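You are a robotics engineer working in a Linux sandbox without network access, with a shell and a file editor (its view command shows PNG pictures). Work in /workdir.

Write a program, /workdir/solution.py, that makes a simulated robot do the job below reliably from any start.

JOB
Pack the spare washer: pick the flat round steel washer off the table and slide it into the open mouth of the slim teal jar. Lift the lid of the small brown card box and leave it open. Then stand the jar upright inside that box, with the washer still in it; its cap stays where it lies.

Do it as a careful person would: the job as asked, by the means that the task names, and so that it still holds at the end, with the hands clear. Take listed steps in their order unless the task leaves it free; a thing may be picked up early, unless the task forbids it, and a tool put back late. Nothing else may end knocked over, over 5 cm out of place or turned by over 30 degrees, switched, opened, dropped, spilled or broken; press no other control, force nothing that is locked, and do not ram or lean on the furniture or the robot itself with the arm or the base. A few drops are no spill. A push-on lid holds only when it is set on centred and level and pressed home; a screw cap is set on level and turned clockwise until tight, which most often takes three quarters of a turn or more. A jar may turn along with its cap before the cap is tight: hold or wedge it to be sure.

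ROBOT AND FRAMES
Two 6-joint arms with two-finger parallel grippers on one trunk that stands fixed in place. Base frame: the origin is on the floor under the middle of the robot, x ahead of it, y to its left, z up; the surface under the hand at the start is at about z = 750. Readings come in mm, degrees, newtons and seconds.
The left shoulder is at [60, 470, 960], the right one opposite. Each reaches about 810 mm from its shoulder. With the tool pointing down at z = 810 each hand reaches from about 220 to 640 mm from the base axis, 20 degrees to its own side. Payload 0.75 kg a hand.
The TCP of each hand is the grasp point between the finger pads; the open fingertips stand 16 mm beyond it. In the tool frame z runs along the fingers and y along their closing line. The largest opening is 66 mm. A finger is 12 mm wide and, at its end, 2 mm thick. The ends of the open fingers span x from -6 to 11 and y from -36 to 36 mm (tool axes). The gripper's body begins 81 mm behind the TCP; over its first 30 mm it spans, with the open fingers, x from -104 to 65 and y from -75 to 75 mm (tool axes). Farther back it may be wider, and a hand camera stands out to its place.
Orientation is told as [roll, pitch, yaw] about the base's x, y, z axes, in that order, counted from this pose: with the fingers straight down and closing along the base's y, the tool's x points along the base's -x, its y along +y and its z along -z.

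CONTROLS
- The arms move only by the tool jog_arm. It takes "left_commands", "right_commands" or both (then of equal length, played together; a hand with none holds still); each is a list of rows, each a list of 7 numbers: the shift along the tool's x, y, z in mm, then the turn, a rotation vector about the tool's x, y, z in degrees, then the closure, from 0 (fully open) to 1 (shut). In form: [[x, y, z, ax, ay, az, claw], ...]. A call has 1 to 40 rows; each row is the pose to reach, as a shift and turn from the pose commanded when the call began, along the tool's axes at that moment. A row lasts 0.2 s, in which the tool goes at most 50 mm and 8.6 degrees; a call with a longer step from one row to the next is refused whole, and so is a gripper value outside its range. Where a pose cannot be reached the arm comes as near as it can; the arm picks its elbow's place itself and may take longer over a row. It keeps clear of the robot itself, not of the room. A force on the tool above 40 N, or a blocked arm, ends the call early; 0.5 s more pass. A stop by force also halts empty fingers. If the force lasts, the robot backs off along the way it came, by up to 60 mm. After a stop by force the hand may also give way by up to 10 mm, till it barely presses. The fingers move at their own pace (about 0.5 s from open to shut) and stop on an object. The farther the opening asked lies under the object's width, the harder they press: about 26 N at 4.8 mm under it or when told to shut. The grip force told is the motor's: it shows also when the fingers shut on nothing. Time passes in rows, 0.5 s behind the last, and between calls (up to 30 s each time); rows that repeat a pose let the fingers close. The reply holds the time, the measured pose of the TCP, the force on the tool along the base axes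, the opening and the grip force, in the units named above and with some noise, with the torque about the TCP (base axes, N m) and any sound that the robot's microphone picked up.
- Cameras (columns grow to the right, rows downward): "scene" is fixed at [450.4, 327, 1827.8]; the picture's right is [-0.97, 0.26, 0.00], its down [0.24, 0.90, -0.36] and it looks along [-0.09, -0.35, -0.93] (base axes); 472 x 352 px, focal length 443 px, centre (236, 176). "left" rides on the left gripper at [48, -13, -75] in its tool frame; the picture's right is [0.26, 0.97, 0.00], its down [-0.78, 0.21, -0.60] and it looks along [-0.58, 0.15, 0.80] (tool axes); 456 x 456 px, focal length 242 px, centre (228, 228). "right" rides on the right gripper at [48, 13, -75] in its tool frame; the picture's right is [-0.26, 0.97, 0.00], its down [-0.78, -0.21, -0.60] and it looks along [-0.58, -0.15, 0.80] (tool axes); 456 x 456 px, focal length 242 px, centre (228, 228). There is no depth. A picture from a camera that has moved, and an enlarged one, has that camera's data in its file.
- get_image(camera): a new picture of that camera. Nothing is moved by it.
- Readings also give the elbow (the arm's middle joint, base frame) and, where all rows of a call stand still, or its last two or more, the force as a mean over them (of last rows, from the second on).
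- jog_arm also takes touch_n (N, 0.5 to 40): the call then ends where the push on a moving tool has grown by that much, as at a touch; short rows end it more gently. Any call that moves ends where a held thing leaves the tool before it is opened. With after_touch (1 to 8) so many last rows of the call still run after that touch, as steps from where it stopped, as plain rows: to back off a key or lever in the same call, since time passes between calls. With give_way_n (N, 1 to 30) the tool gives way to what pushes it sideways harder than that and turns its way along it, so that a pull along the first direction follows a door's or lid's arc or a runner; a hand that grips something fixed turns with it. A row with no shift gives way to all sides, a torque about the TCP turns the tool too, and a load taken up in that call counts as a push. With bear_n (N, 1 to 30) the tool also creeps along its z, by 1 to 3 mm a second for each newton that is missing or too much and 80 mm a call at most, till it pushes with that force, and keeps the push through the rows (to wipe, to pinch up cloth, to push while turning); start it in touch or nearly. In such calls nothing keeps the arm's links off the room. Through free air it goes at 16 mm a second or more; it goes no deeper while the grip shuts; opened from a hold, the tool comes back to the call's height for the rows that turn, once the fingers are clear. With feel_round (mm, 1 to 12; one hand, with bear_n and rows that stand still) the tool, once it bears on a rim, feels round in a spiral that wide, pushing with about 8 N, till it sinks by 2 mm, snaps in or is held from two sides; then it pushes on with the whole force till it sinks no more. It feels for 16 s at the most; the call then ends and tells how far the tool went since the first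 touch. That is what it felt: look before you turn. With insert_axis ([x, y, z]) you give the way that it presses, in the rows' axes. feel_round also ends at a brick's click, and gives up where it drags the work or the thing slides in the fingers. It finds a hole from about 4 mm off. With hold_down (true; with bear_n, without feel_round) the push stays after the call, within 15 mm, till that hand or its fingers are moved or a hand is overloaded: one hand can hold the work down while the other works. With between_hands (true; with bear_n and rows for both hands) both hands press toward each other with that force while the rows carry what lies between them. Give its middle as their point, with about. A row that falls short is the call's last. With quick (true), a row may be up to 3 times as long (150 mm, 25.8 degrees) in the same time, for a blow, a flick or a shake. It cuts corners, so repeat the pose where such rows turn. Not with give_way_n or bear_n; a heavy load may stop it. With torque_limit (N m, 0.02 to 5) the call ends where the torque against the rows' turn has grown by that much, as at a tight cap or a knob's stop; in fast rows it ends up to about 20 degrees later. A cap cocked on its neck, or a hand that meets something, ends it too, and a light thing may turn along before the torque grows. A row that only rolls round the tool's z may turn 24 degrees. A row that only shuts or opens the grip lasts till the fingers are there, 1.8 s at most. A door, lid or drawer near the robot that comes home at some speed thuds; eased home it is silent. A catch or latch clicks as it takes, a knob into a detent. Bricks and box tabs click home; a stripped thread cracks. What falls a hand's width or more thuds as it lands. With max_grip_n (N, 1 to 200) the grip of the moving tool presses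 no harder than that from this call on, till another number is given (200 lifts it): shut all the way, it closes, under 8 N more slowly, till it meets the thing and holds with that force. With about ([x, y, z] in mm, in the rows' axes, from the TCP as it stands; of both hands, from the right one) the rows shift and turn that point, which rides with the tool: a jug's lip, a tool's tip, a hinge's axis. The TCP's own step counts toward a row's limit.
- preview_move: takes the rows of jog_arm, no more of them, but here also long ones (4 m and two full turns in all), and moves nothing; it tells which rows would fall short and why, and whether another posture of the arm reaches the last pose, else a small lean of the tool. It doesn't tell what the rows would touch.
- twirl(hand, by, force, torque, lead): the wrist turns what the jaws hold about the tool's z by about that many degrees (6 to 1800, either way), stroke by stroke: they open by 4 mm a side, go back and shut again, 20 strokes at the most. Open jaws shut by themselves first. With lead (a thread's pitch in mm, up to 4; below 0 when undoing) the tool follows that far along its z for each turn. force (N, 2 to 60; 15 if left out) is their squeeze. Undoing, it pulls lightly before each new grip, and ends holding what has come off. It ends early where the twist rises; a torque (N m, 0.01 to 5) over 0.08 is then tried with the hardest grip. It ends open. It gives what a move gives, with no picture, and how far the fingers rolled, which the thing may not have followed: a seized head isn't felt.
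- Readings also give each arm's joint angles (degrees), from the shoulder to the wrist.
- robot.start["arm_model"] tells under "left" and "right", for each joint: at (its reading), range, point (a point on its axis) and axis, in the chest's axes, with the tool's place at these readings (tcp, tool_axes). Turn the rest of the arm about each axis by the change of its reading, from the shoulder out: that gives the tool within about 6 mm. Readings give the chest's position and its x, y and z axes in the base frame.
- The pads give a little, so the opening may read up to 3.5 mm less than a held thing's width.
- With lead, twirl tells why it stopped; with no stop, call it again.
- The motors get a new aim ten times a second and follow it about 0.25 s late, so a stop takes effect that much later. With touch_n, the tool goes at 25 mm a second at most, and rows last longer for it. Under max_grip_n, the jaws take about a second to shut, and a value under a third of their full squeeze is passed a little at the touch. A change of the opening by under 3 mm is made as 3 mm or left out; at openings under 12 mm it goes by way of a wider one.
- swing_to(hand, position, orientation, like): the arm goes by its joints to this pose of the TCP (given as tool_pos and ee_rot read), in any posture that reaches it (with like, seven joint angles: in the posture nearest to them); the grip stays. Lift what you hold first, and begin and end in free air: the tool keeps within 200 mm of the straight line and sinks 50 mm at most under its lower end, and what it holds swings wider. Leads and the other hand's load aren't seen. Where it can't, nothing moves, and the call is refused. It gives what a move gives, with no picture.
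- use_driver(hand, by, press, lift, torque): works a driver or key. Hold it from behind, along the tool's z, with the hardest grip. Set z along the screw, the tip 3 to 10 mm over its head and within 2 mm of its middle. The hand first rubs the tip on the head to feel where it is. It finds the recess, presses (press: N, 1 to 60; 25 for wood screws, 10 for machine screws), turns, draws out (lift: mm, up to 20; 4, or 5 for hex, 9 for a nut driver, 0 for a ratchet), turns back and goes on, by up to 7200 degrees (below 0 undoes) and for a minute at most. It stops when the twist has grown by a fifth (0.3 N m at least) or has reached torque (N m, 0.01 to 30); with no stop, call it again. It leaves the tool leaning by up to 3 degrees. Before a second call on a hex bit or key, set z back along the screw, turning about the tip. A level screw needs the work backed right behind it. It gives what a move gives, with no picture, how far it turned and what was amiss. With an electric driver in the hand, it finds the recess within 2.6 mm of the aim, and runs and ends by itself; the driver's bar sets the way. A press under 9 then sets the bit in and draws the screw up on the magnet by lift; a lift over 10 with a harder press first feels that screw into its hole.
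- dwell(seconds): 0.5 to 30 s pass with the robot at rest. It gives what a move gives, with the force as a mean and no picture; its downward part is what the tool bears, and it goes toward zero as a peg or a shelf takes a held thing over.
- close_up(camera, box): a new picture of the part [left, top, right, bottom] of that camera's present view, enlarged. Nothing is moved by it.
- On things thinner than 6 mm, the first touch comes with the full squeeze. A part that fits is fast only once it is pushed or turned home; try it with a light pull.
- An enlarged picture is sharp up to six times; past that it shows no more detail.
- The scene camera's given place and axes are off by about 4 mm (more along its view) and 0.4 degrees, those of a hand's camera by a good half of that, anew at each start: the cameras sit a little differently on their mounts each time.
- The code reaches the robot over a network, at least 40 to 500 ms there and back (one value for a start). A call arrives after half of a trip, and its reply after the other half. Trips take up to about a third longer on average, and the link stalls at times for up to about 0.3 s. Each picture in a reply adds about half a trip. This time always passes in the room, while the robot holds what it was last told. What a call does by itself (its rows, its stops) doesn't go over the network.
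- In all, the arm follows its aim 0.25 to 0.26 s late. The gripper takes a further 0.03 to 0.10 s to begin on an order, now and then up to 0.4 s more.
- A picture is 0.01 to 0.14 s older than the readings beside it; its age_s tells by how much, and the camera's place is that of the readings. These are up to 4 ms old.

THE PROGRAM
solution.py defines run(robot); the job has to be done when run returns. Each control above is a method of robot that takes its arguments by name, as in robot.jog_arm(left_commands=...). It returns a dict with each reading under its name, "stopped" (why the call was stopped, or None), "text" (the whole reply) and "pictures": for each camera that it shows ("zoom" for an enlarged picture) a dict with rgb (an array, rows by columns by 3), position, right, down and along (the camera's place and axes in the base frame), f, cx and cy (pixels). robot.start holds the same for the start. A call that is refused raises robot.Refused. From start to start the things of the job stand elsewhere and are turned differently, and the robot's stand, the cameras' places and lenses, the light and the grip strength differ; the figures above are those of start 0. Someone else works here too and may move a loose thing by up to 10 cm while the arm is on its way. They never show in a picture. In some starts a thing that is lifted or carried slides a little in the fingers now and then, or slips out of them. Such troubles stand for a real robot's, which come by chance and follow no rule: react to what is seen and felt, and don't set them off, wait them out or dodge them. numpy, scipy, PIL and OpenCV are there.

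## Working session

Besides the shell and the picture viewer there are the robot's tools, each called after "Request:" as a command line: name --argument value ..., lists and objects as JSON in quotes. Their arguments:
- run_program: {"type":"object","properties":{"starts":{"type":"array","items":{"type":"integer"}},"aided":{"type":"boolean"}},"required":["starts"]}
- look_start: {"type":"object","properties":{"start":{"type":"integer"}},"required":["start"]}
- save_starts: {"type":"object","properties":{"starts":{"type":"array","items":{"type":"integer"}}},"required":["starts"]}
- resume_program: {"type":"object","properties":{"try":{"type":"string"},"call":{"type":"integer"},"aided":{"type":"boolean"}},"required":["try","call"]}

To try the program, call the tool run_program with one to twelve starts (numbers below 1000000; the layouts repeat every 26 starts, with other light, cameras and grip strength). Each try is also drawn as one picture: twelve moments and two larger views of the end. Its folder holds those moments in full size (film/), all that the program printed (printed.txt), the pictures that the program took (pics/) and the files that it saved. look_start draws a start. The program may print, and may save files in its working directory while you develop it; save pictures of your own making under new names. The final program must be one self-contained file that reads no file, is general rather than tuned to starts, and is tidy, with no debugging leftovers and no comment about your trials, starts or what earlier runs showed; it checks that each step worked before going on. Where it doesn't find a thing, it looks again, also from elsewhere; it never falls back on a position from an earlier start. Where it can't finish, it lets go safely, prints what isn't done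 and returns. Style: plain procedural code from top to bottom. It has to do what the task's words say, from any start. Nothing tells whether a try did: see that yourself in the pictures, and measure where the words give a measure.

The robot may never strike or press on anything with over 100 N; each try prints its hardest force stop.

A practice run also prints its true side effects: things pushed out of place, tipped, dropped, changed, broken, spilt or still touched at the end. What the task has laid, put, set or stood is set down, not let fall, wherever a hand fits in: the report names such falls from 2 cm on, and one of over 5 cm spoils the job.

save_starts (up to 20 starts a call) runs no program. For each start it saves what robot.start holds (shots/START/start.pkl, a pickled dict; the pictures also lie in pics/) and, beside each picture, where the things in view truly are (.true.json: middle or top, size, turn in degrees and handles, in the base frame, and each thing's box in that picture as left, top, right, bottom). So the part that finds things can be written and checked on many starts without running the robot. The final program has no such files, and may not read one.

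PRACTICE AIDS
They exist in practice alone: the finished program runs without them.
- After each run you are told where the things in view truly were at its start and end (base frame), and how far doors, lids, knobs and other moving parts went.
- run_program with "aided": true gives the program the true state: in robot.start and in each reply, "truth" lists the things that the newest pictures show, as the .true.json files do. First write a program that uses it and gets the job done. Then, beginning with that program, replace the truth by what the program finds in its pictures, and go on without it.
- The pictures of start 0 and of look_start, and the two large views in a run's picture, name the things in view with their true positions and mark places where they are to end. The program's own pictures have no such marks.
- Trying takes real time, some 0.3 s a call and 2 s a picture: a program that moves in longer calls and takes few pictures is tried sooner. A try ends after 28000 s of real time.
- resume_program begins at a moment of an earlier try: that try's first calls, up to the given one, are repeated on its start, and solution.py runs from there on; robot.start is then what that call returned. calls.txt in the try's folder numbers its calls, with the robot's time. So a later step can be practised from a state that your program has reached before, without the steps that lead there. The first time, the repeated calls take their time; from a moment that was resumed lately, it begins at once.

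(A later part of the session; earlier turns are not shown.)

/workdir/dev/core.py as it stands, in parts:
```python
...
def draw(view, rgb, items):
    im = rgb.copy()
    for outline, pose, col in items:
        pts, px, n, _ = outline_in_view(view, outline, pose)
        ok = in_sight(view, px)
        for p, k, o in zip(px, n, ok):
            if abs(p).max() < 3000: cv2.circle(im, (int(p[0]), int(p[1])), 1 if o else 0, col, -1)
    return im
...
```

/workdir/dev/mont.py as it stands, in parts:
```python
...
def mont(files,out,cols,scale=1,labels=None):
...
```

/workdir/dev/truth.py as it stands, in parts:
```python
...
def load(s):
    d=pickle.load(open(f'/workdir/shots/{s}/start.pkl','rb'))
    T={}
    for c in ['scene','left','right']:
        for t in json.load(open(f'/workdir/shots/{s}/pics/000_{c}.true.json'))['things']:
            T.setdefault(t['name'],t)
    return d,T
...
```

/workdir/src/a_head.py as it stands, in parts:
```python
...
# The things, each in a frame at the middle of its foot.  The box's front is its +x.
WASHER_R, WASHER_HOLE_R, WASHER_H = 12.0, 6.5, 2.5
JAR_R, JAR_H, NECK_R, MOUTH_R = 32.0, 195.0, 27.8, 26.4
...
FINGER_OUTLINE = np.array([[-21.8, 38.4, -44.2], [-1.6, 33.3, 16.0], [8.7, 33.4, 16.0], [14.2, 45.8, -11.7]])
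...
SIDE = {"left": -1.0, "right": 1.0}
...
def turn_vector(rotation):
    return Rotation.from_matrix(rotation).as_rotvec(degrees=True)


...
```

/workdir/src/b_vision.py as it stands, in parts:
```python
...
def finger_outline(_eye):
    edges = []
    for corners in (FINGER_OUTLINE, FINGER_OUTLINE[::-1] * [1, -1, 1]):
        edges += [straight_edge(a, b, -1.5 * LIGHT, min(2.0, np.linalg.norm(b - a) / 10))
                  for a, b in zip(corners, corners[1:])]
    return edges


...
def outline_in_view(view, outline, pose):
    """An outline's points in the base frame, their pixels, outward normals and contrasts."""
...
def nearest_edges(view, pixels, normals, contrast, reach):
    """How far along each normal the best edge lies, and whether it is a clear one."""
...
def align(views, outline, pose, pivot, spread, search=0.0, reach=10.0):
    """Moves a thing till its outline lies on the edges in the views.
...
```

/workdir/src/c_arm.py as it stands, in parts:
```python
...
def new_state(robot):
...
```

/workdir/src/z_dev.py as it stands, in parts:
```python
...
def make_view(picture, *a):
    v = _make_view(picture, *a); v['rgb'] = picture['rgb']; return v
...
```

```bash
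cd /workdir && cat src/d_look.py src/z_dev.py dev/x1.py dev/build.sh dev/core.py dev/truth.py dev/mont.py
```

```text
# ---------------------------------------------------------------- looking

def camera_now(state, name):
    """The whole view of a camera as it stands now, without a new picture."""
    camera = state[name]["camera"]
    if name == "scene":
        return camera
    pose = hand_pose(state, name)
    return dict(camera, eye=placed(pose, camera["eye"]), axes=camera["axes"] @ pose[1].T)


def take_view(state, name, around=None, margin=0.0):
    """A new view from a camera, enlarged round some points if they are given."""
    camera = camera_now(state, name)
    size = np.array(camera["hidden"].shape[::-1], float)
    share = 1.0
    if around is not None:
        pixels = np.clip(project(camera, around), 0, size)
        pad = margin * camera["f"] / np.linalg.norm(np.mean(around, 0) - camera["eye"])
        share = max(((np.ptp(pixels, axis=0) + 2 * pad) / size).max(), 1 / 6)
    if share > 0.9:
        picture = state["robot"].get_image(camera=name)["pictures"][name]
    else:
        middle = np.clip((pixels.min(0) + pixels.max(0)) / 2, share * size / 2, size - share * size / 2)
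        frame = [int(round(value)) for value in (*(middle - share * size / 2), *(middle + share * size / 2))]
        picture = state["robot"].close_up(camera=name, box=frame)["pictures"]["zoom"]
    view = make_view(picture, camera["eye"], camera["axes"])
    if name != "scene":
        for finger in finger_corners(state, name):
            hide(view, finger, int(1 + view["f"] / (100 if state[name]["calibrated"] else 20)))
    return view


def finger_corners(state, hand):
    corners = np.vstack([FINGER_OUTLINE, FINGER_ROOT]) - [0, (FULL_OPENING - opening_of(state, hand)) / 2, 0]
    return [placed(hand_pose(state, hand), corners * [1, side, 1]) for side in (-1, 1)]


def calibrate_camera(state, hand):
    """Finds a hand camera's true mount from the open fingers, seen against the table."""
    arm = state[hand]
    if arm["calibrated"] or opening_of(state, hand) < FULL_OPENING - 1:
        return
    camera = arm["camera"]
    view = make_view(state["robot"].get_image(camera=hand)["pictures"][hand], camera["eye"], camera["axes"])
    fingers, share = align([view], finger_outline, (np.zeros(3), np.eye(3)), camera["eye"],
                           [3, 3, 3, 0.25, 0.25, 0.25], search=1.5, reach=1.2)
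    if share > 0.75:
        arm["camera"] = dict(camera, eye=seen_from(fingers, camera["eye"]), axes=camera["axes"] @ fingers[1])
        arm["calibrated"] = True


def correct_hand(state, hand, seen, known):
    """Takes the difference between where a thing seems to be and where it is as the hand's error."""
    position, rotation = hand_pose(state, hand)
    back = known[1] @ seen[1].T
    state[hand]["shift"] = state[hand]["shift"] + placed(known, seen_from(seen, position)) - position
    state[hand]["twist"] = back @ state[hand]["twist"]


SHAPES = {
    "washer": (washer_places, block(-WASHER_R, WASHER_R, -WASHER_R, WASHER_R, 0, WASHER_H)),
    "jar": (jar_places, block(-JAR_R, JAR_R, -JAR_R, JAR_R, 0, JAR_H)),
    "box": (box_places, block(-BOX_X, LID_LENGTH - BOX_X, -BOX_Y, BOX_Y, 0, BOX_H)),
}


def outline_of(state, thing):
    return {"washer": washer_outline, "jar": jar_outline, "box": box_outline(state["lid"])}[thing]


def search_view(state, name, thing):
    """Looks for a thing anywhere in a camera's view and checks each likely place close up."""
    places, corners = SHAPES[thing]
    tilt = 0.4 if name == "scene" else 3.0
    yaws = np.arange(0, 360, 20.0) if thing == "box" else [0.0]
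    best, best_share = None, 0.55
    for place in places(take_view(state, name)):
        view = take_view(state, name, placed(on_table(place), corners), 45 if thing == "box" else 15)
        for yaw in yaws:
            pose = on_table(place, yaw)
            pose, share = align([view], outline_of(state, thing), pose, pose[0], [20, 20, 3 * tilt, tilt, tilt, 12],
                                search=25 if thing == "box" else 10, reach=3 if thing == "washer" else 8)
            if share > best_share:
                best, best_share = on_table(pose[0], heading(pose[1][:, 0])), share
        if best_share > 0.75:
            break
    return best


def fix_on(state, hand, thing, first=False):
    """Corrects the hand's pose from a close view of a thing; returns whether it was seen."""
    calibrate_camera(state, hand)
    known, tcp = state[thing], hand_pose(state, hand)[0]
    doubt = (22 + 0.1 * np.linalg.norm(known[0] - tcp)) if first else 10.0
    view = take_view(state, hand, placed(known, SHAPES[thing][1]), doubt)
    turns = [3.0, 3.0, 3.0 if thing == "box" else 0.0] if first else [1.5, 1.5, 1.5 if thing == "box" else 0.0]
    seen, share = align([view], outline_of(state, thing), known, tcp, [doubt / 2] * 3 + turns,
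                        search=doubt, reach=3 if thing == "washer" else 8)
    print("fix", hand, thing, round(share, 2), seen[0] - known[0], turn_vector(seen[1] @ known[1].T))  # DEV
    DEBUG.append((view, outline_of(state, thing), known, seen, thing))  # DEV
    if share > 0.6:
        correct_hand(state, hand, seen, known)
    return share > 0.6


import pickle
np.set_printoptions(precision=1, suppress=True, linewidth=200)
DEBUG, LOG = [], []
class Recorder:
    def __init__(self, robot): self._r = robot; self.start = robot.start; self.Refused = robot.Refused; self.n = 0; LOG.append(('start', {}, robot.start))
    def __getattr__(self, name):
        f = getattr(self._r, name)
        def call(**kw):
            r = f(**kw); self.n += 1; LOG.append((name, kw, r))
            if r.get('stopped'): print('  call', self.n, 'stopped:', r['stopped'])
            return r
        return call
_make_view = make_view
def make_view(picture, *a):
    v = _make_view(picture, *a); v['rgb'] = picture['rgb']; return v
def truth(name):
    for _, _, r in LOG[::-1]:
        for t in r.get('truth') or []:
            if t['name'] == name: return t
def dev_dump():
    ims = []
    for view, outline, before, after, tag in DEBUG:
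        im = view['rgb'].copy()
        for pose, col in ((before, (0, 0, 255)), (after, (255, 0, 0))):
            _, px, _, _ = outline_in_view(view, outline, pose)
            for p, o in zip(px, in_sight(view, px)):
                if o: cv2.circle(im, (int(p[0]), int(p[1])), 1, col, -1)
        cv2.putText(im, '%d %s' % (len(ims), tag), (4, 14), 0, .5, (255, 255, 0))
        ims.append(im); cv2.imwrite('fit_%02d.jpg' % (len(ims)-1), im[..., ::-1])
    pickle.dump({'log': LOG, 'fits': [({k: v for k, v in view.items() if k != 'maps'}, a, b, tag) for view, _, a, b, tag in DEBUG]}, open('log.pkl', 'wb'))
_run = run
def run(robot):
    try: _run(Recorder(robot))
    finally: dev_dump()
def run(robot):
    state = new_state(robot)
    hp = hand_pose(state, 'left')
    take_view(state, 'scene', placed(hp, block(-120, 80, -90, 90, -200, 16)), 10)
    for hand in SIDE: park(state, hand)
    for thing, name in (('washer', 'washer'), ('jar', 'teal ribbed jar'), ('box', 'bolt box')):
        state[thing] = search_view(state, 'scene', thing)
        print(thing, state[thing][0], round(heading(state[thing][1][:, 0])), truth(name))
    h = 'right'
    w = state['washer'][0]
    R = hand_down(heading(w-shoulder_of(h)), 0)
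    at = lambda z: (w + [0, 0, z] - R @ [TIP_X, 0, TIP_Z], R)
    travel(state, h, joints_to_reach(state, h, at(110)))
    fix_on(state, h, 'washer', True)
    print(state[h]['calibrated'], state[h]['camera']['eye'])
    for z in (110, 60, 30, 30, 12):
        print('miss', settle(state, h, at(z)))
        fix_on(state, h, 'washer')
        print(state[h]['shift'], turn_vector(state[h]['twist']))
    set_fingers(state, h, 42)
    fix_on(state, h, 'washer')
    settle(state, h, at(10), 1.5)
    glide(state, h, [at(-4)], 20)
    print('down', seen_from(hand_pose(state, h), w), state['readings']['right_contact_force'])
    fix_on(state, h, 'washer')
    print('down', seen_from(hand_pose(state, h), w))
    print('grip', set_fingers(state, h, 0), state['readings']['right_grip_force'])
    take_view(state, h, placed(state['washer'], SHAPES['washer'][1]), 10)
    glide(state, h, [at(30)], 30)
    print('grip', opening_of(state, h))
    take_view(state, h, placed(hand_pose(state, h), [[3, 0, 16]]), 25)
    j = state['jar'][0]
    for pitch in range(0, 70, 5):
        R = hand_down(heading(j-shoulder_of(h)), pitch)
        at = lambda z: (j + [0, 0, JAR_H+z] - R @ [TIP_X, 0, TIP_Z], R)
        if comfortable(joints_to_reach(state, h, at(60))): break
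    print('pitch', pitch)
    travel(state, h, joints_to_reach(state, h, at(60)), 120)
    print('grip', opening_of(state, h))
    take_view(state, h)
    fix_on(state, h, 'jar', True)
    settle(state, h, at(25))
    fix_on(state, h, 'jar')
    settle(state, h, at(-5))
    take_view(state, h)
    print(set_fingers(state, h, 32), state['readings']['text'][-200:])
    glide(state, h, [at(50)])
    take_view(state, h)
    take_view(state, 'scene')
#!/bin/bash
# build.sh [experiment.py] : development build;  build.sh final : clean build
cd /workdir
if [ "$1" = final ]; then cat src/[a-y]_*.py | grep -v '# DEV$' > solution.py
else cat src/[a-y]_*.py $1 src/z_dev.py > solution.py; fi
python3 -m py_compile solution.py
import glob, sys
exec(compile(''.join(open(f).read() for f in sorted(glob.glob('/workdir/src/[a-y]_*.py'))), 'core_all', 'exec'))
import pickle
DEBUG = []
np.set_printoptions(precision=1, suppress=True, linewidth=200)
from mont import mont
def draw(view, rgb, items):
    im = rgb.copy()
    for outline, pose, col in items:
        pts, px, n, _ = outline_in_view(view, outline, pose)
        ok = in_sight(view, px)
        for p, k, o in zip(px, n, ok):
            if abs(p).max() < 3000: cv2.circle(im, (int(p[0]), int(p[1])), 1 if o else 0, col, -1)
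    return im
def box_truth(T):
    l=T['bolt box lid']; ax=np.array(l['axis']); v=np.array([-ax[1],ax[0],0]); v/=np.linalg.norm(v)
    c0=np.array(l['pivot'])+36*v
    if 'bolt box' in T: c0=(c0+np.array(T['bolt box']['centre']))/2
    return on_table(c0, heading(v))
import pickle, json, numpy as np
def load(s):
    d=pickle.load(open(f'/workdir/shots/{s}/start.pkl','rb'))
    T={}
    for c in ['scene','left','right']:
        for t in json.load(open(f'/workdir/shots/{s}/pics/000_{c}.true.json'))['things']:
            T.setdefault(t['name'],t)
    return d,T
if __name__=='__main__':
  for s in range(26):
    d,T=load(s)
    l=T['bolt box lid'];h=np.array(l['handles'][0]);p=np.array(l['pivot']);v=(h-p)[:2];v/=np.linalg.norm(v)
    c=p[:2]+v*36
    w=T['washer']['centre'][:2];j=T['teal ribbed jar']['centre'][:2]
    SL=np.array([60,470]);SR=np.array([60,-470])
    a=np.degrees(np.arctan2(v[1],v[0])); b=np.degrees(np.arctan2(*(c-SL)[::-1]))
    print(f"{s:2d} w{w} dR={np.linalg.norm(w-SR):.0f} j{j} dL={np.linalg.norm(j-SL):.0f} dR={np.linalg.norm(j-SR):.0f} box{c.round()} dL={np.linalg.norm(c-SL):.0f} dR={np.linalg.norm(c-SR):.0f} front={a:.0f} rel_to_radial={(a-b+180)%360-180:.0f} jar-box={np.linalg.norm(c-j):.0f} w-j={np.linalg.norm(np.array(w)-j):.0f}", [k for k in T if k not in ('washer','teal jar','bolt box lid','teal ribbed jar','spares box','bolt box')])
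import sys, numpy as np
from PIL import Image, ImageDraw
def mont(files,out,cols,scale=1,labels=None):
    ims=[Image.open(f).convert('RGB') if isinstance(f,str) else Image.fromarray(f) for f in files]
    w=int(max(i.width for i in ims)*scale);h=int(max(i.height for i in ims)*scale)
    rows=(len(ims)+cols-1)//cols
    M=Image.new('RGB',(w*cols,h*rows))
    for k,i in enumerate(ims):
        i=i.resize((int(i.width*scale),int(i.height*scale)),Image.LANCZOS)
        ImageDraw.Draw(i).text((3,3),str(labels[k] if labels else k),fill=(255,255,0))
        M.paste(i,((k%cols)*w,(k//cols)*h))
    M.save(out)
if __name__=='__main__':
    mont(sys.argv[4:],sys.argv[1],int(sys.argv[2]),float(sys.argv[3]),[f.split('/')[-3]+'/'+f.split('/')[-1] if f.count('/')>1 else f for f in sys.argv[4:]])
```

```bash
cd /workdir && cat runs/007_start6/printed.txt | cut -c1-220; ls runs/007_start6 runs/007_start6/pics; python3 dev/mont.py dev/m1.png 4 0.8 runs/007_start6/fit_*.jpg; python3 dev/truth.py
```

```text
washer [ 316.2 -213.3  750. ] 0 {'name': 'washer', 'centre': [316.0, -213.0, 751.0], 'size': [24.0, 24.0, 3.0], 'yaw': 92.0, 'tilt': 0, 'foot_top_z': [750.0, 753.0]}
jar [381.1  75.5 750. ] 0 {'name': 'teal ribbed jar', 'centre': [380.0, 78.0, 847.0], 'size': [64.0, 64.0, 195.0], 'yaw': -106.0, 'tilt': 0, 'foot_top_z': [750.0, 945.0]}
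box [536.  246.9 750. ] 117 None
fix right washer 0.67 [ -3.1 -14.4   1. ] [-2.1  0.7  0. ]
False [ 48.2  11.4 -75.4]
miss 1.156631308309502
fix right washer 0.66 [-1.8  0.8 -1.7] [-0.2  0.6 -0. ]
[2.2 8.8 1.2] [ 2.2 -1.2  0. ]
miss 1.728502647345041
fix right washer 0.66 [ 1.3 -1.1  2. ] [-0.3 -0.2  0. ]
[ 1.2  9.5 -0.7] [ 2.5 -1.   0. ]
miss 0.8989787115598449
fix right washer 0.66 [ 0.3 -0.6  0.3] [-0.2  0.   0. ]
[ 0.8  9.9 -1.1] [ 2.8 -1.1  0. ]
miss 1.317906815460041
fix right washer 0.66 [ 0.1 -0.1 -0.2] [0.  0.3 0. ]
[ 0.5 10.  -0.8] [ 2.7 -1.3  0. ]
miss 1.248018789534173
fix right washer 0.66 [-0.  -0.3  0.7] [0.4 0.1 0. ]
[ 0.4 10.4 -1.6] [ 2.3 -1.4  0. ]
fix right washer 0.66 [ 0.   0.1 -0.3] [-0.1 -0.  -0. ]
down [ 3.8  1.2 15. ] [1.1, -0.2, 16.2]
fix right washer 0.64 [ 0.2 -0.2  0. ] [0.5 0.1 0. ]
down [ 3.8  0.9 15. ]
grip 22.2 32.9
grip 22.2
pitch 30
grip 22.2
fix right jar 0.86 [ 4.5 -2.5 -7.2] [-1.  -0.6  0. ]
  call 41 stopped: stopped in row 4 (right hand): the held thing left the tool; the commanded pose is now the measured one
fix right jar 0.85 [ 0.  -0.9  0.1] [-0.1  0.  -0. ]
28.0 bow: [180.0, -270.0, 1156.9]
right joints allow a turn about the tool's z of: [170.0, -170.0]
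chest position: [-0.1, -0.0, 960.0]
chest axes: [[1.0, 0.0, 0.0001], [0.0, 1.0, 0.0], [-0.0001, 0.0, 1.0]]
runs/007_start6:
calls.txt
film
film.png
fit_00.jpg
fit_01.jpg
fit_02.jpg
fit_03.jpg
fit_04.jpg
fit_05.jpg
fit_06.jpg
fit_07.jpg
fit_08.jpg
fit_09.jpg
log.pkl
pics
printed.txt
solution.py

runs/007_start6/pics:
000_left.json
000_left.png
000_right.json
000_right.png
000_scene.json
000_scene.png
001_zoom.json
001_zoom.png
003_scene.json
003_scene.png
004_zoom.json
004_zoom.png
005_scene.json
005_scene.png
006_zoom.json
006_zoom.png
007_scene.json
007_scene.png
008_zoom.json
008_zoom.png
010_right.json
010_right.png
011_zoom.json
011_zoom.png
015_right.json
015_right.png
016_zoom.json
016_zoom.png
018_right.json
018_right.png
019_zoom.json
019_zoom.png
021_right.json
021_right.png
023_zoom.json
023_zoom.png
025_right.json
025_right.png
026_zoom.json
026_zoom.png
028_right.json
028_right.png
029_zoom.json
029_zoom.png
032_zoom.json
032_zoom.png
036_zoom.json
036_zoom.png
039_zoom.json
039_zoom.png
041_zoom.json
041_zoom.png
044_right.json
044_right.png
045_zoom.json
045_zoom.png
047_zoom.json
047_zoom.png
053_right.json
053_right.png
057_right.json
057_right.png
058_scene.json
058_scene.png
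 0 w[277.0, -200.0] dR=346 j[357.0, 175.0] dL=419 dR=710 box[662. 156.] dL=679 dR=868 front=173 rel_to_radial=-160 jar-box=306 w-j=383 []
 1 w[555.0, -142.0] dR=594 j[450.0, 74.0] dL=556 dR=669 box[655. 269.] dL=628 dR=949 front=-179 rel_to_radial=-160 jar-box=283 w-j=240 []
 2 w[400.0, -43.0] dR=546 j[377.0, 153.0] dL=448 dR=699 box[528. 314.] dL=493 dR=913 front=-69 rel_to_radial=-50 jar-box=221 w-j=197 []
 3 w[310.0, -155.0] dR=402 j[394.0, 164.0] dL=453 dR=717 box[568. 328.] dL=528 dR=946 front=-159 rel_to_radial=-144 jar-box=240 w-j=330 []
 4 w[431.0, -151.0] dR=489 j[338.0, -63.0] dL=601 dR=493 box[474. 165.] dL=514 dR=758 front=-54 rel_to_radial=-18 jar-box=265 w-j=128 []
 5 w[263.0, -149.0] dR=380 j[361.0, 114.0] dL=466 dR=657 box[481. 262.] dL=469 dR=845 front=-69 rel_to_radial=-43 jar-box=191 w-j=281 []
 6 w[316.0, -213.0] dR=363 j[380.0, 78.0] dL=506 dR=635 box[538. 251.] dL=526 dR=865 front=116 rel_to_radial=141 jar-box=235 w-j=298 []
 7 w[452.0, -290.0] dR=431 j[434.0, 119.0] dL=513 dR=698 box[597. 195.] dL=603 dR=855 front=91 rel_to_radial=119 jar-box=180 w-j=409 []
 8 w[264.0, -332.0] dR=246 j[463.0, -74.0] dL=677 dR=565 box[454. 103.] dL=539 dR=695 front=-17 rel_to_radial=26 jar-box=177 w-j=326 []
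 9 w[373.0, -139.0] dR=456 j[459.0, 135.0] dL=521 dR=725 box[595. 370.] dL=544 dR=996 front=112 rel_to_radial=122 jar-box=272 w-j=287 []
10 w[476.0, -170.0] dR=513 j[327.0, 74.0] dL=478 dR=606 box[569. 192.] dL=580 dR=835 front=144 rel_to_radial=173 jar-box=269 w-j=286 []
11 w[371.0, -264.0] dR=373 j[395.0, 193.0] dL=435 dR=743 box[500. 323.] dL=464 dR=907 front=13 rel_to_radial=31 jar-box=167 w-j=458 []
12 w[464.0, -126.0] dR=531 j[353.0, 2.0] dL=552 dR=556 box[666. 212.] dL=659 dR=912 front=62 rel_to_radial=85 jar-box=377 w-j=169 []
13 w[422.0, -133.0] dR=495 j[431.0, 158.0] dL=485 dR=729 box[605. 175.] dL=620 dR=844 front=115 rel_to_radial=143 jar-box=175 w-j=291 []
14 w[368.0, -142.0] dR=450 j[418.0, -55.0] dL=635 dR=548 box[452. 145.] dL=509 dR=730 front=-43 rel_to_radial=-4 jar-box=203 w-j=100 []
15 w[502.0, -281.0] dR=481 j[396.0, -4.0] dL=581 dR=575 box[488. 223.] dL=494 dR=815 front=-129 rel_to_radial=-99 jar-box=245 w-j=297 []
16 w[446.0, -258.0] dR=440 j[352.0, -74.0] dL=617 dR=492 box[517. 342.] dL=475 dR=932 front=-152 rel_to_radial=-136 jar-box=448 w-j=207 []
17 w[384.0, -260.0] dR=386 j[511.0, -45.0] dL=685 dR=620 box[695. 265.] dL=667 dR=972 front=122 rel_to_radial=140 jar-box=361 w-j=250 []
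18 w[366.0, -199.0] dR=409 j[531.0, -50.0] dL=702 dR=631 box[646. 230.] dL=633 dR=913 front=131 rel_to_radial=154 jar-box=303 w-j=222 []
19 w[315.0, -285.0] dR=315 j[265.0, 14.0] dL=500 dR=526 box[457. -10.] dL=623 dR=608 front=-179 rel_to_radial=-128 jar-box=193 w-j=303 []
20 w[602.0, -201.0] dR=605 j[462.0, 78.0] dL=561 dR=680 box[603. 111.] dL=651 dR=795 front=140 rel_to_radial=174 jar-box=145 w-j=312 []
21 w[366.0, -150.0] dR=443 j[271.0, 8.0] dL=508 dR=522 box[452.  27.] dL=591 dR=633 front=84 rel_to_radial=133 jar-box=182 w-j=184 []
22 w[423.0, -203.0] dR=451 j[258.0, -54.0] dL=560 dR=461 box[421.  26.] dL=572 dR=614 front=-179 rel_to_radial=-128 jar-box=182 w-j=222 []
23 w[519.0, -227.0] dR=519 j[450.0, 0.0] dL=611 dR=611 box[493. 196.] dL=513 dR=795 front=-129 rel_to_radial=-97 jar-box=201 w-j=237 []
24 w[575.0, -256.0] dR=558 j[387.0, 57.0] dL=527 dR=620 box[628. 257.] dL=607 dR=922 front=147 rel_to_radial=167 jar-box=313 w-j=365 []
25 w[497.0, -258.0] dR=486 j[454.0, 78.0] dL=556 dR=675 box[455. 239.] dL=457 dR=812 front=-167 rel_to_radial=-137 jar-box=161 w-j=339 []
```

View /workdir/dev/m1.png

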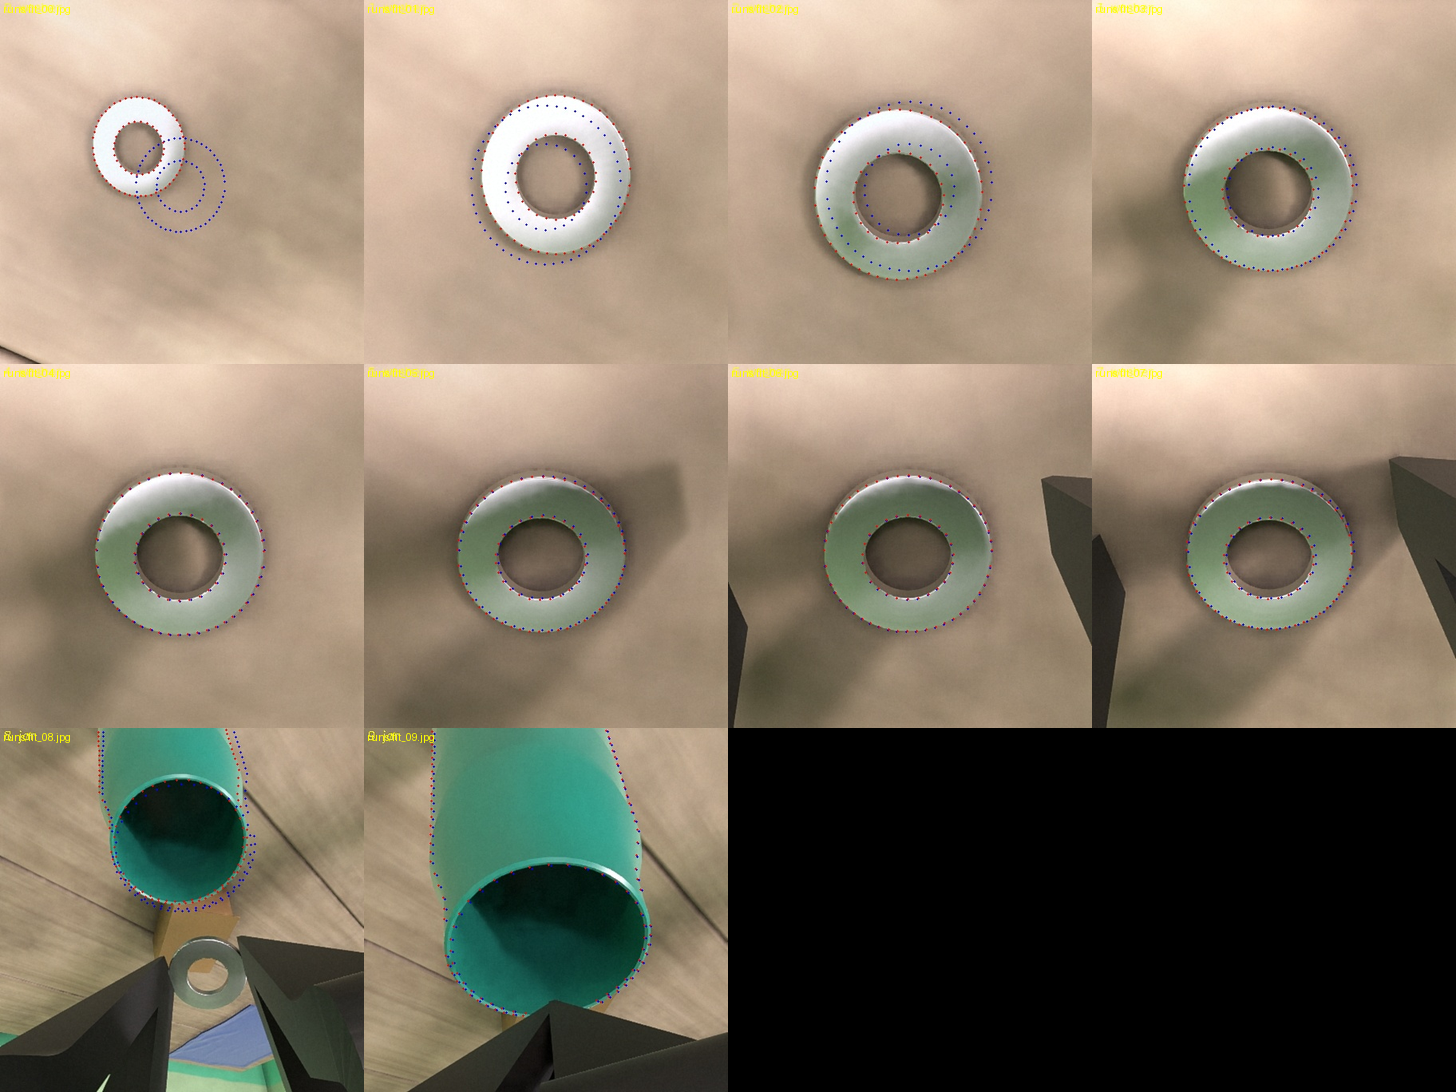

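```bash
cd /workdir && cat runs/007_start6/calls.txt | cut -c1-160 | sed -n 28,50p; python3 dev/mont.py dev/m1.png 4 0.8 runs/007_start6/pics/{036_zoom,039_zoom,041_zoom,044_right,053_right,057_right,058_scene,010_right}.png; python3 - <<'E'
import pickle
d=pickle.load(open('/workdir/runs/007_start6/log.pkl','rb'))
for i,(m,kw,r) in enumerate(d['log']):
    if i>=36: print(i,m,r.get('time_s'),r.get('right_tool_pos'),r.get('right_opening'),r.get('right_grip_force'),[l for l in r['text'].split('\n') if 'heard' in l], [ (t['centre'],t.get('tilt')) for t in r.get('truth') or [] if t['name']=='washer'])
E
```

```text
28 20.1 s jog_arm
29 20.3 s close_up
30 21.3 s jog_arm
31 22.1 s jog_arm
32 23.6 s jog_arm
33 23.8 s close_up
34 25.8 s jog_arm
35 25.9 s close_up
36 27.9 s jog_arm
37 28.1 s close_up
38 32.9 s jog_arm
39 33.0 s get_image
40 33.3 s close_up
41 35.5 s jog_arm
42 35.8 s close_up
43 37.2 s jog_arm
44 38.1 s jog_arm
45 38.9 s jog_arm
46 39.8 s jog_arm
47 40.0 s get_image
48 43.6 s jog_arm
49 45.5 s jog_arm
50 45.6 s get_image
36 jog_arm 27.9 [319.2, -221.7, 796.0] 22.2 33.1 [] [([317.0, -215.0, 782.0], 0)]
37 close_up None None None None [] [([317.0, -215.0, 782.0], 0)]
38 jog_arm 32.9 [374.6, 60.8, 1018.4] 22.2 33.0 [] [([374.0, 74.0, 1011.0], 30)]
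39 get_image None None None None [] [([374.0, 74.0, 1011.0], 30)]
40 close_up None None None None [] [([374.0, 74.0, 1011.0], 30)]
41 jog_arm 35.5 [379.5, 64.1, 979.7] 0.0 25.3 ['heard: thud'] [([372.0, 90.0, 755.0], 0)]
42 close_up None None None None [] [([372.0, 90.0, 755.0], 0)]
43 jog_arm 37.2 [380.1, 63.7, 943.3] 0.0 25.8 [] [([372.0, 90.0, 755.0], 0)]
44 jog_arm 38.1 [379.3, 60.3, 945.9] 0.0 25.7 [] [([372.0, 90.0, 755.0], 0)]
45 jog_arm 38.9 [380.8, 62.9, 953.3] 0.0 25.1 [] [([372.0, 90.0, 755.0], 0)]
46 jog_arm 39.8 [380.6, 62.1, 945.3] 0.0 25.3 [] [([372.0, 90.0, 755.0], 0)]
47 get_image None None None None [] [([372.0, 90.0, 755.0], 0)]
48 jog_arm 43.6 [380.5, 62.5, 947.5] 28.0 0.0 [] [([373.0, 89.0, 756.0], 1)]
49 jog_arm 45.5 [379.0, 59.7, 1003.0] 32.0 0.1 [] [([373.0, 90.0, 755.0], 0)]
50 get_image None None None None [] [([373.0, 90.0, 755.0], 0)]
51 get_image None None None None [] []
```

View /workdir/dev/m1.png

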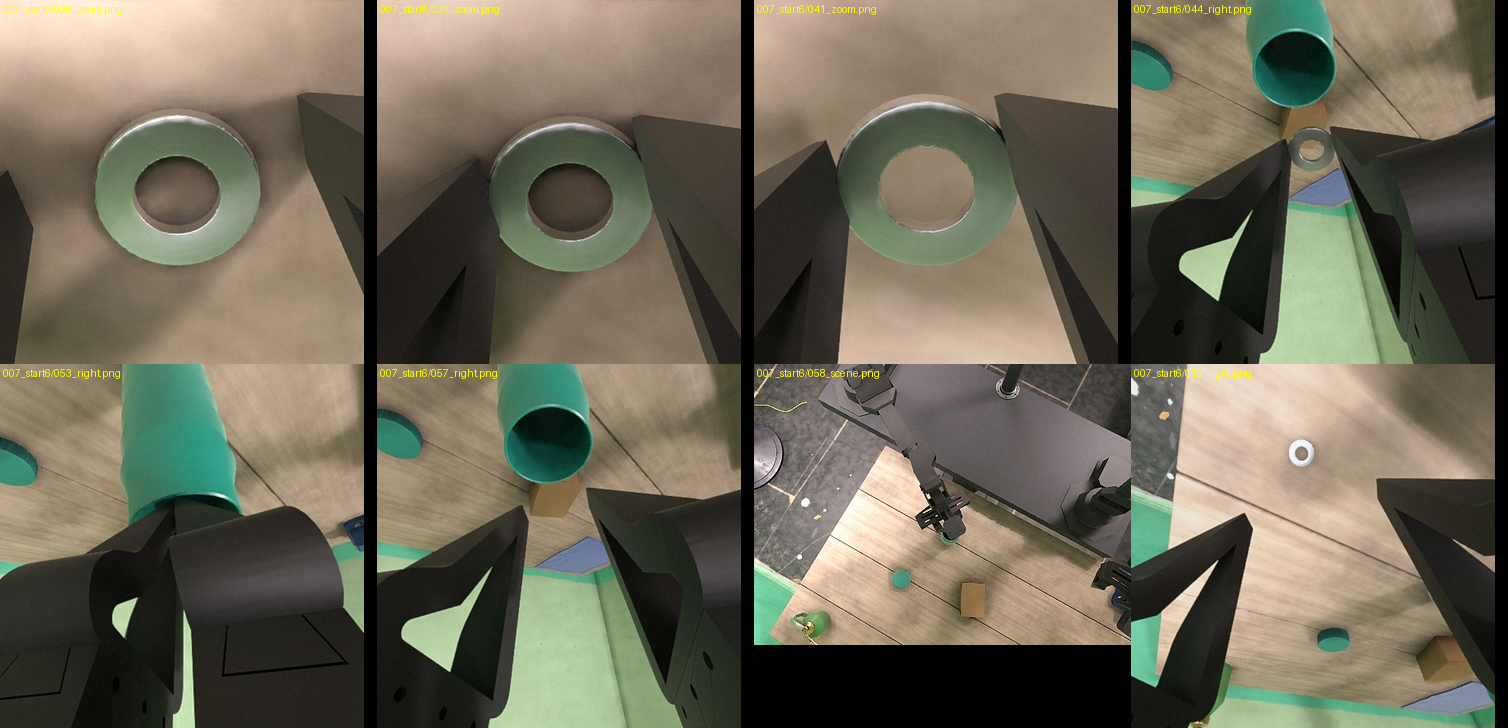

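```bash
cd /workdir/dev && cat > t_cal.py <<'E'
from core import *
from truth import load
ims=[]
for s in (6,23):
    d=pickle.load(open(f'/workdir/runs/007_start{s}/log.pkl','rb'))
    class R: start=d['log'][0][2]
    st=new_state(R)
    for i,(m,kw,r) in enumerate(d['log']):
        if m=='get_image' and kw['camera']=='right':
            cam=st['right']['camera']
            pic=r['pictures']['right']
            view=make_view(pic,cam['eye'],cam['axes'])
            p0=(np.zeros(3),np.eye(3))
            f,share=align([view],finger_outline,p0,cam['eye'],[3,3,3,.25,.25,.25],search=1.5,reach=1.2)
            print(s,i,share,f[0],turn_vector(f[1]))
            im=draw(view,pic['rgb'],[(finger_outline,p0,(0,0,255)),(finger_outline,f,(255,0,0))])
            pts,px,n,_=outline_in_view(view,finger_outline,p0)
            for p,k in zip(px[::4],n[::4]): cv2.line(im,tuple(p.astype(int)),tuple((p+8*k).astype(int)),(0,255,0))
            ims.append(im); break
mont(ims,'m1.png',2,1.7)
E
python3 t_cal.py
```

```text
6 10 0.026785714285714284 [ 0.1  0.3 -0. ] [-0.  0. -0.]
23 12 0.044642857142857144 [ 0.4  1.1 -0. ] [-0.  0. -0.]
```

View /workdir/dev/m1.png

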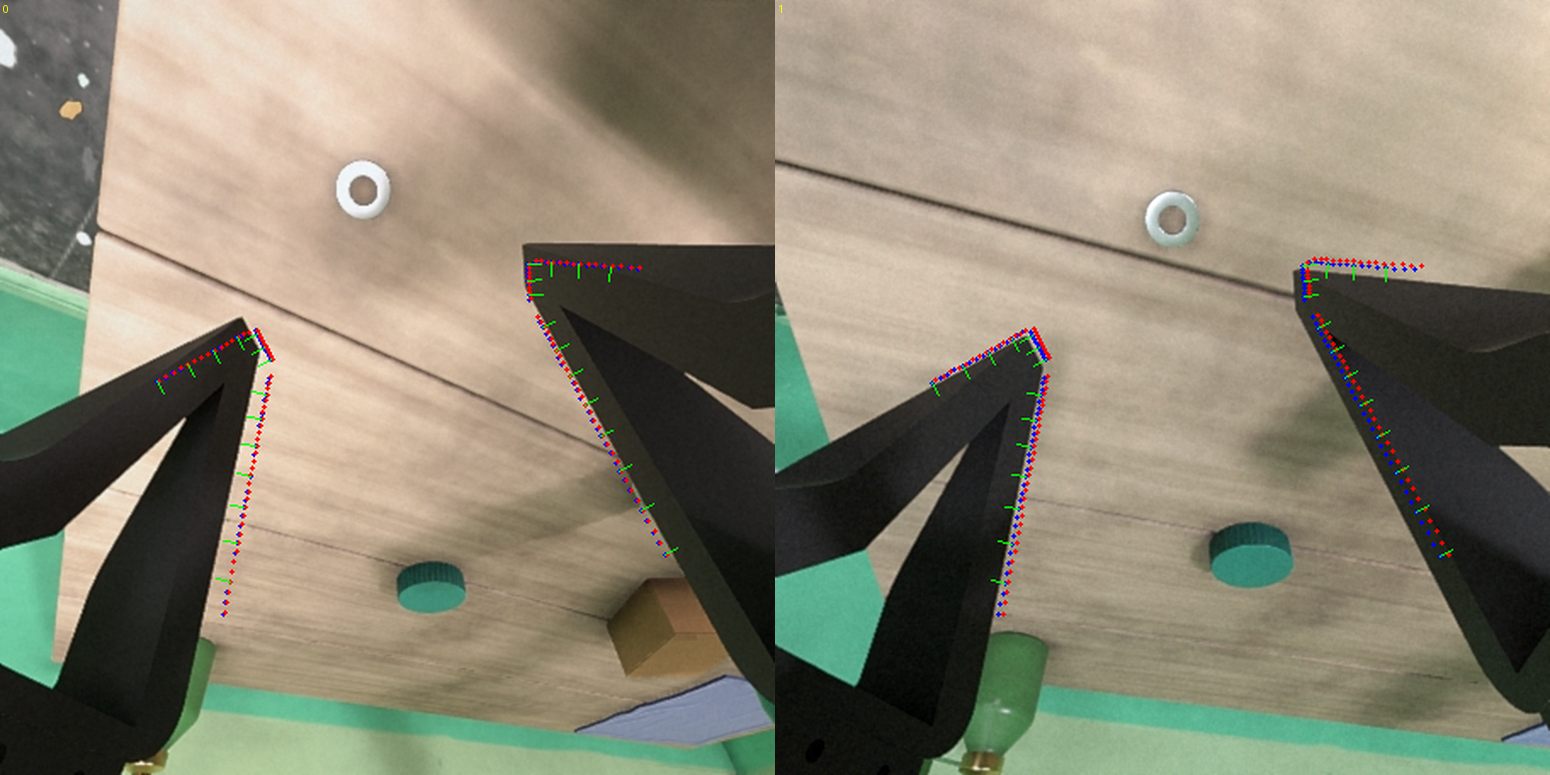

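```bash
cd /workdir && python3 - <<'E'
import re
p='src/b_vision.py'; s=open(p).read()
s=s.replace("for corners in (FINGER_OUTLINE, FINGER_OUTLINE[::-1] * [1, -1, 1]):","for corners in (FINGER_OUTLINE[::-1], FINGER_OUTLINE * [1, -1, 1]):")
open(p,'w').write(s)
p='src/d_look.py'; s=open(p).read()
s=s.replace("search=1.5, reach=1.2)","search=7, reach=3)")
open(p,'w').write(s)
p='src/a_head.py'; s=open(p).read()
s=s.replace("12.0, 6.5, 2.5","12.0, 6.25, 2.5")
open(p,'w').write(s)
E
cd dev && sed -i 's/search=1.5,reach=1.2/search=7,reach=3/' t_cal.py && cat >> t_cal.py <<'E'
import itertools
res=[]
for s in range(40):
    d,T=load(s)
    class R: start=d
    st=new_state(R)
    for h in SIDE:
        cam=st[h]['camera']; pic=d['pictures'][h]
        view=make_view(pic,cam['eye'],cam['axes'])
        f,share=align([view],finger_outline,p0,cam['eye'],[3,3,3,.25,.25,.25],search=7,reach=3)
        res.append([share,*f[0],*turn_vector(f[1])])
res=np.array(res); np.set_printoptions(precision=2)
print(np.sort(res[:,0])); print(res[0::2].mean(0),res[0::2].std(0)); print(res[1::2].mean(0),res[1::2].std(0))
for s in (6,23):
    d=pickle.load(open(f'/workdir/runs/007_start{s}/log.pkl','rb'))
    for v,a,b,tag in d['fits']:
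        if tag!='washer': continue
        view=dict(v,maps=make_view({'rgb':v['rgb'],'f':1,'cx':0,'cy':0},1,1)['maps'])
        pts,px,n,c=outline_in_view(view,washer_outline,b)
        sc=view['f']/np.linalg.norm(b[0]-view['eye'])
        f,g=nearest_edges(view,px,n,c,sc*1.2)
        print(s,[ (round(float(np.median(f[i:j])/sc),2),round(float(g[i:j].mean()),1)) for i,j in ((0,25),(25,50),(50,63),(63,76))], align([view],washer_outline,a,a[0]+[0,0,30],[5,5,5,1.5,1.5,0],10,3)[1])
E
python3 t_cal.py
```

```text
6 10 1.0 [ 4.8 -1.  -1.9] [ 0.2  0.  -0.2]
23 12 1.0 [-1.3 -2.   0. ] [ 0.1 -0.1 -0. ]
[0.79 0.81 0.84 0.89 0.9  0.9  0.91 0.91 0.92 0.93 0.93 0.94 0.94 0.95 0.95 0.95 0.95 0.96 0.96 0.97 0.97 0.97 0.98 0.98 0.98 0.98 0.98 0.98 0.98 0.99 0.99 0.99 0.99 0.99 0.99 0.99 0.99 0.99 1.
 1.   1.   1.   1.   1.   1.   1.   1.   1.   1.   1.   1.   1.   1.   1.   1.   1.   1.   1.   1.   1.   1.   1.   1.   1.   1.   1.   1.   1.   1.   1.   1.   1.   1.   1.   1.   1.   1.   1.
 1.   1.  ]
[ 0.99  0.1  -0.84  0.16 -0.1  -0.04  0.13] [0.02 2.15 1.62 2.21 0.08 0.04 0.09]
[ 0.96  0.52 -1.48  0.63  0.08 -0.06 -0.05] [0.05 1.89 1.48 2.29 0.1  0.05 0.1 ]
6 [(0.01, 1.0), (0.03, 1.0), (0.11, 1.0), (0.06, 1.0)] 1.0
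6 [(-0.01, 1.0), (0.01, 1.0), (0.03, 1.0), (-0.03, 1.0)] 1.0
6 [(0.0, 1.0), (0.01, 1.0), (0.04, 1.0), (-0.02, 1.0)] 1.0
6 [(-0.0, 1.0), (0.01, 1.0), (0.06, 1.0), (-0.02, 1.0)] 1.0
6 [(-0.0, 1.0), (0.01, 1.0), (0.1, 1.0), (-0.02, 1.0)] 1.0
6 [(-0.01, 1.0), (0.01, 1.0), (0.05, 1.0), (0.01, 1.0)] 1.0
6 [(-0.01, 1.0), (-0.0, 1.0), (0.09, 1.0), (-0.0, 1.0)] 1.0
6 [(-0.01, 1.0), (0.0, 1.0), (0.07, 1.0), (0.03, 1.0)] 0.9736842105263158
23 [(0.0, 1.0), (0.03, 1.0), (0.19, 1.0), (0.08, 1.0)] 1.0
23 [(-0.0, 1.0), (0.01, 1.0), (0.07, 1.0), (0.01, 1.0)] 0.9868421052631579
23 [(-0.01, 1.0), (0.02, 1.0), (0.05, 1.0), (-0.01, 1.0)] 1.0
23 [(-0.01, 1.0), (0.01, 1.0), (0.03, 1.0), (-0.01, 1.0)] 0.9868421052631579
23 [(-0.01, 1.0), (0.01, 1.0), (0.02, 1.0), (-0.01, 1.0)] 0.9736842105263158
23 [(-0.0, 1.0), (0.01, 1.0), (0.02, 1.0), (0.0, 1.0)] 0.9868421052631579
23 [(-0.01, 1.0), (0.01, 1.0), (0.05, 1.0), (-0.02, 1.0)] 0.9736842105263158
23 [(0.01, 1.0), (-0.0, 1.0), (0.02, 1.0), (0.03, 1.0)] 0.9473684210526315
```

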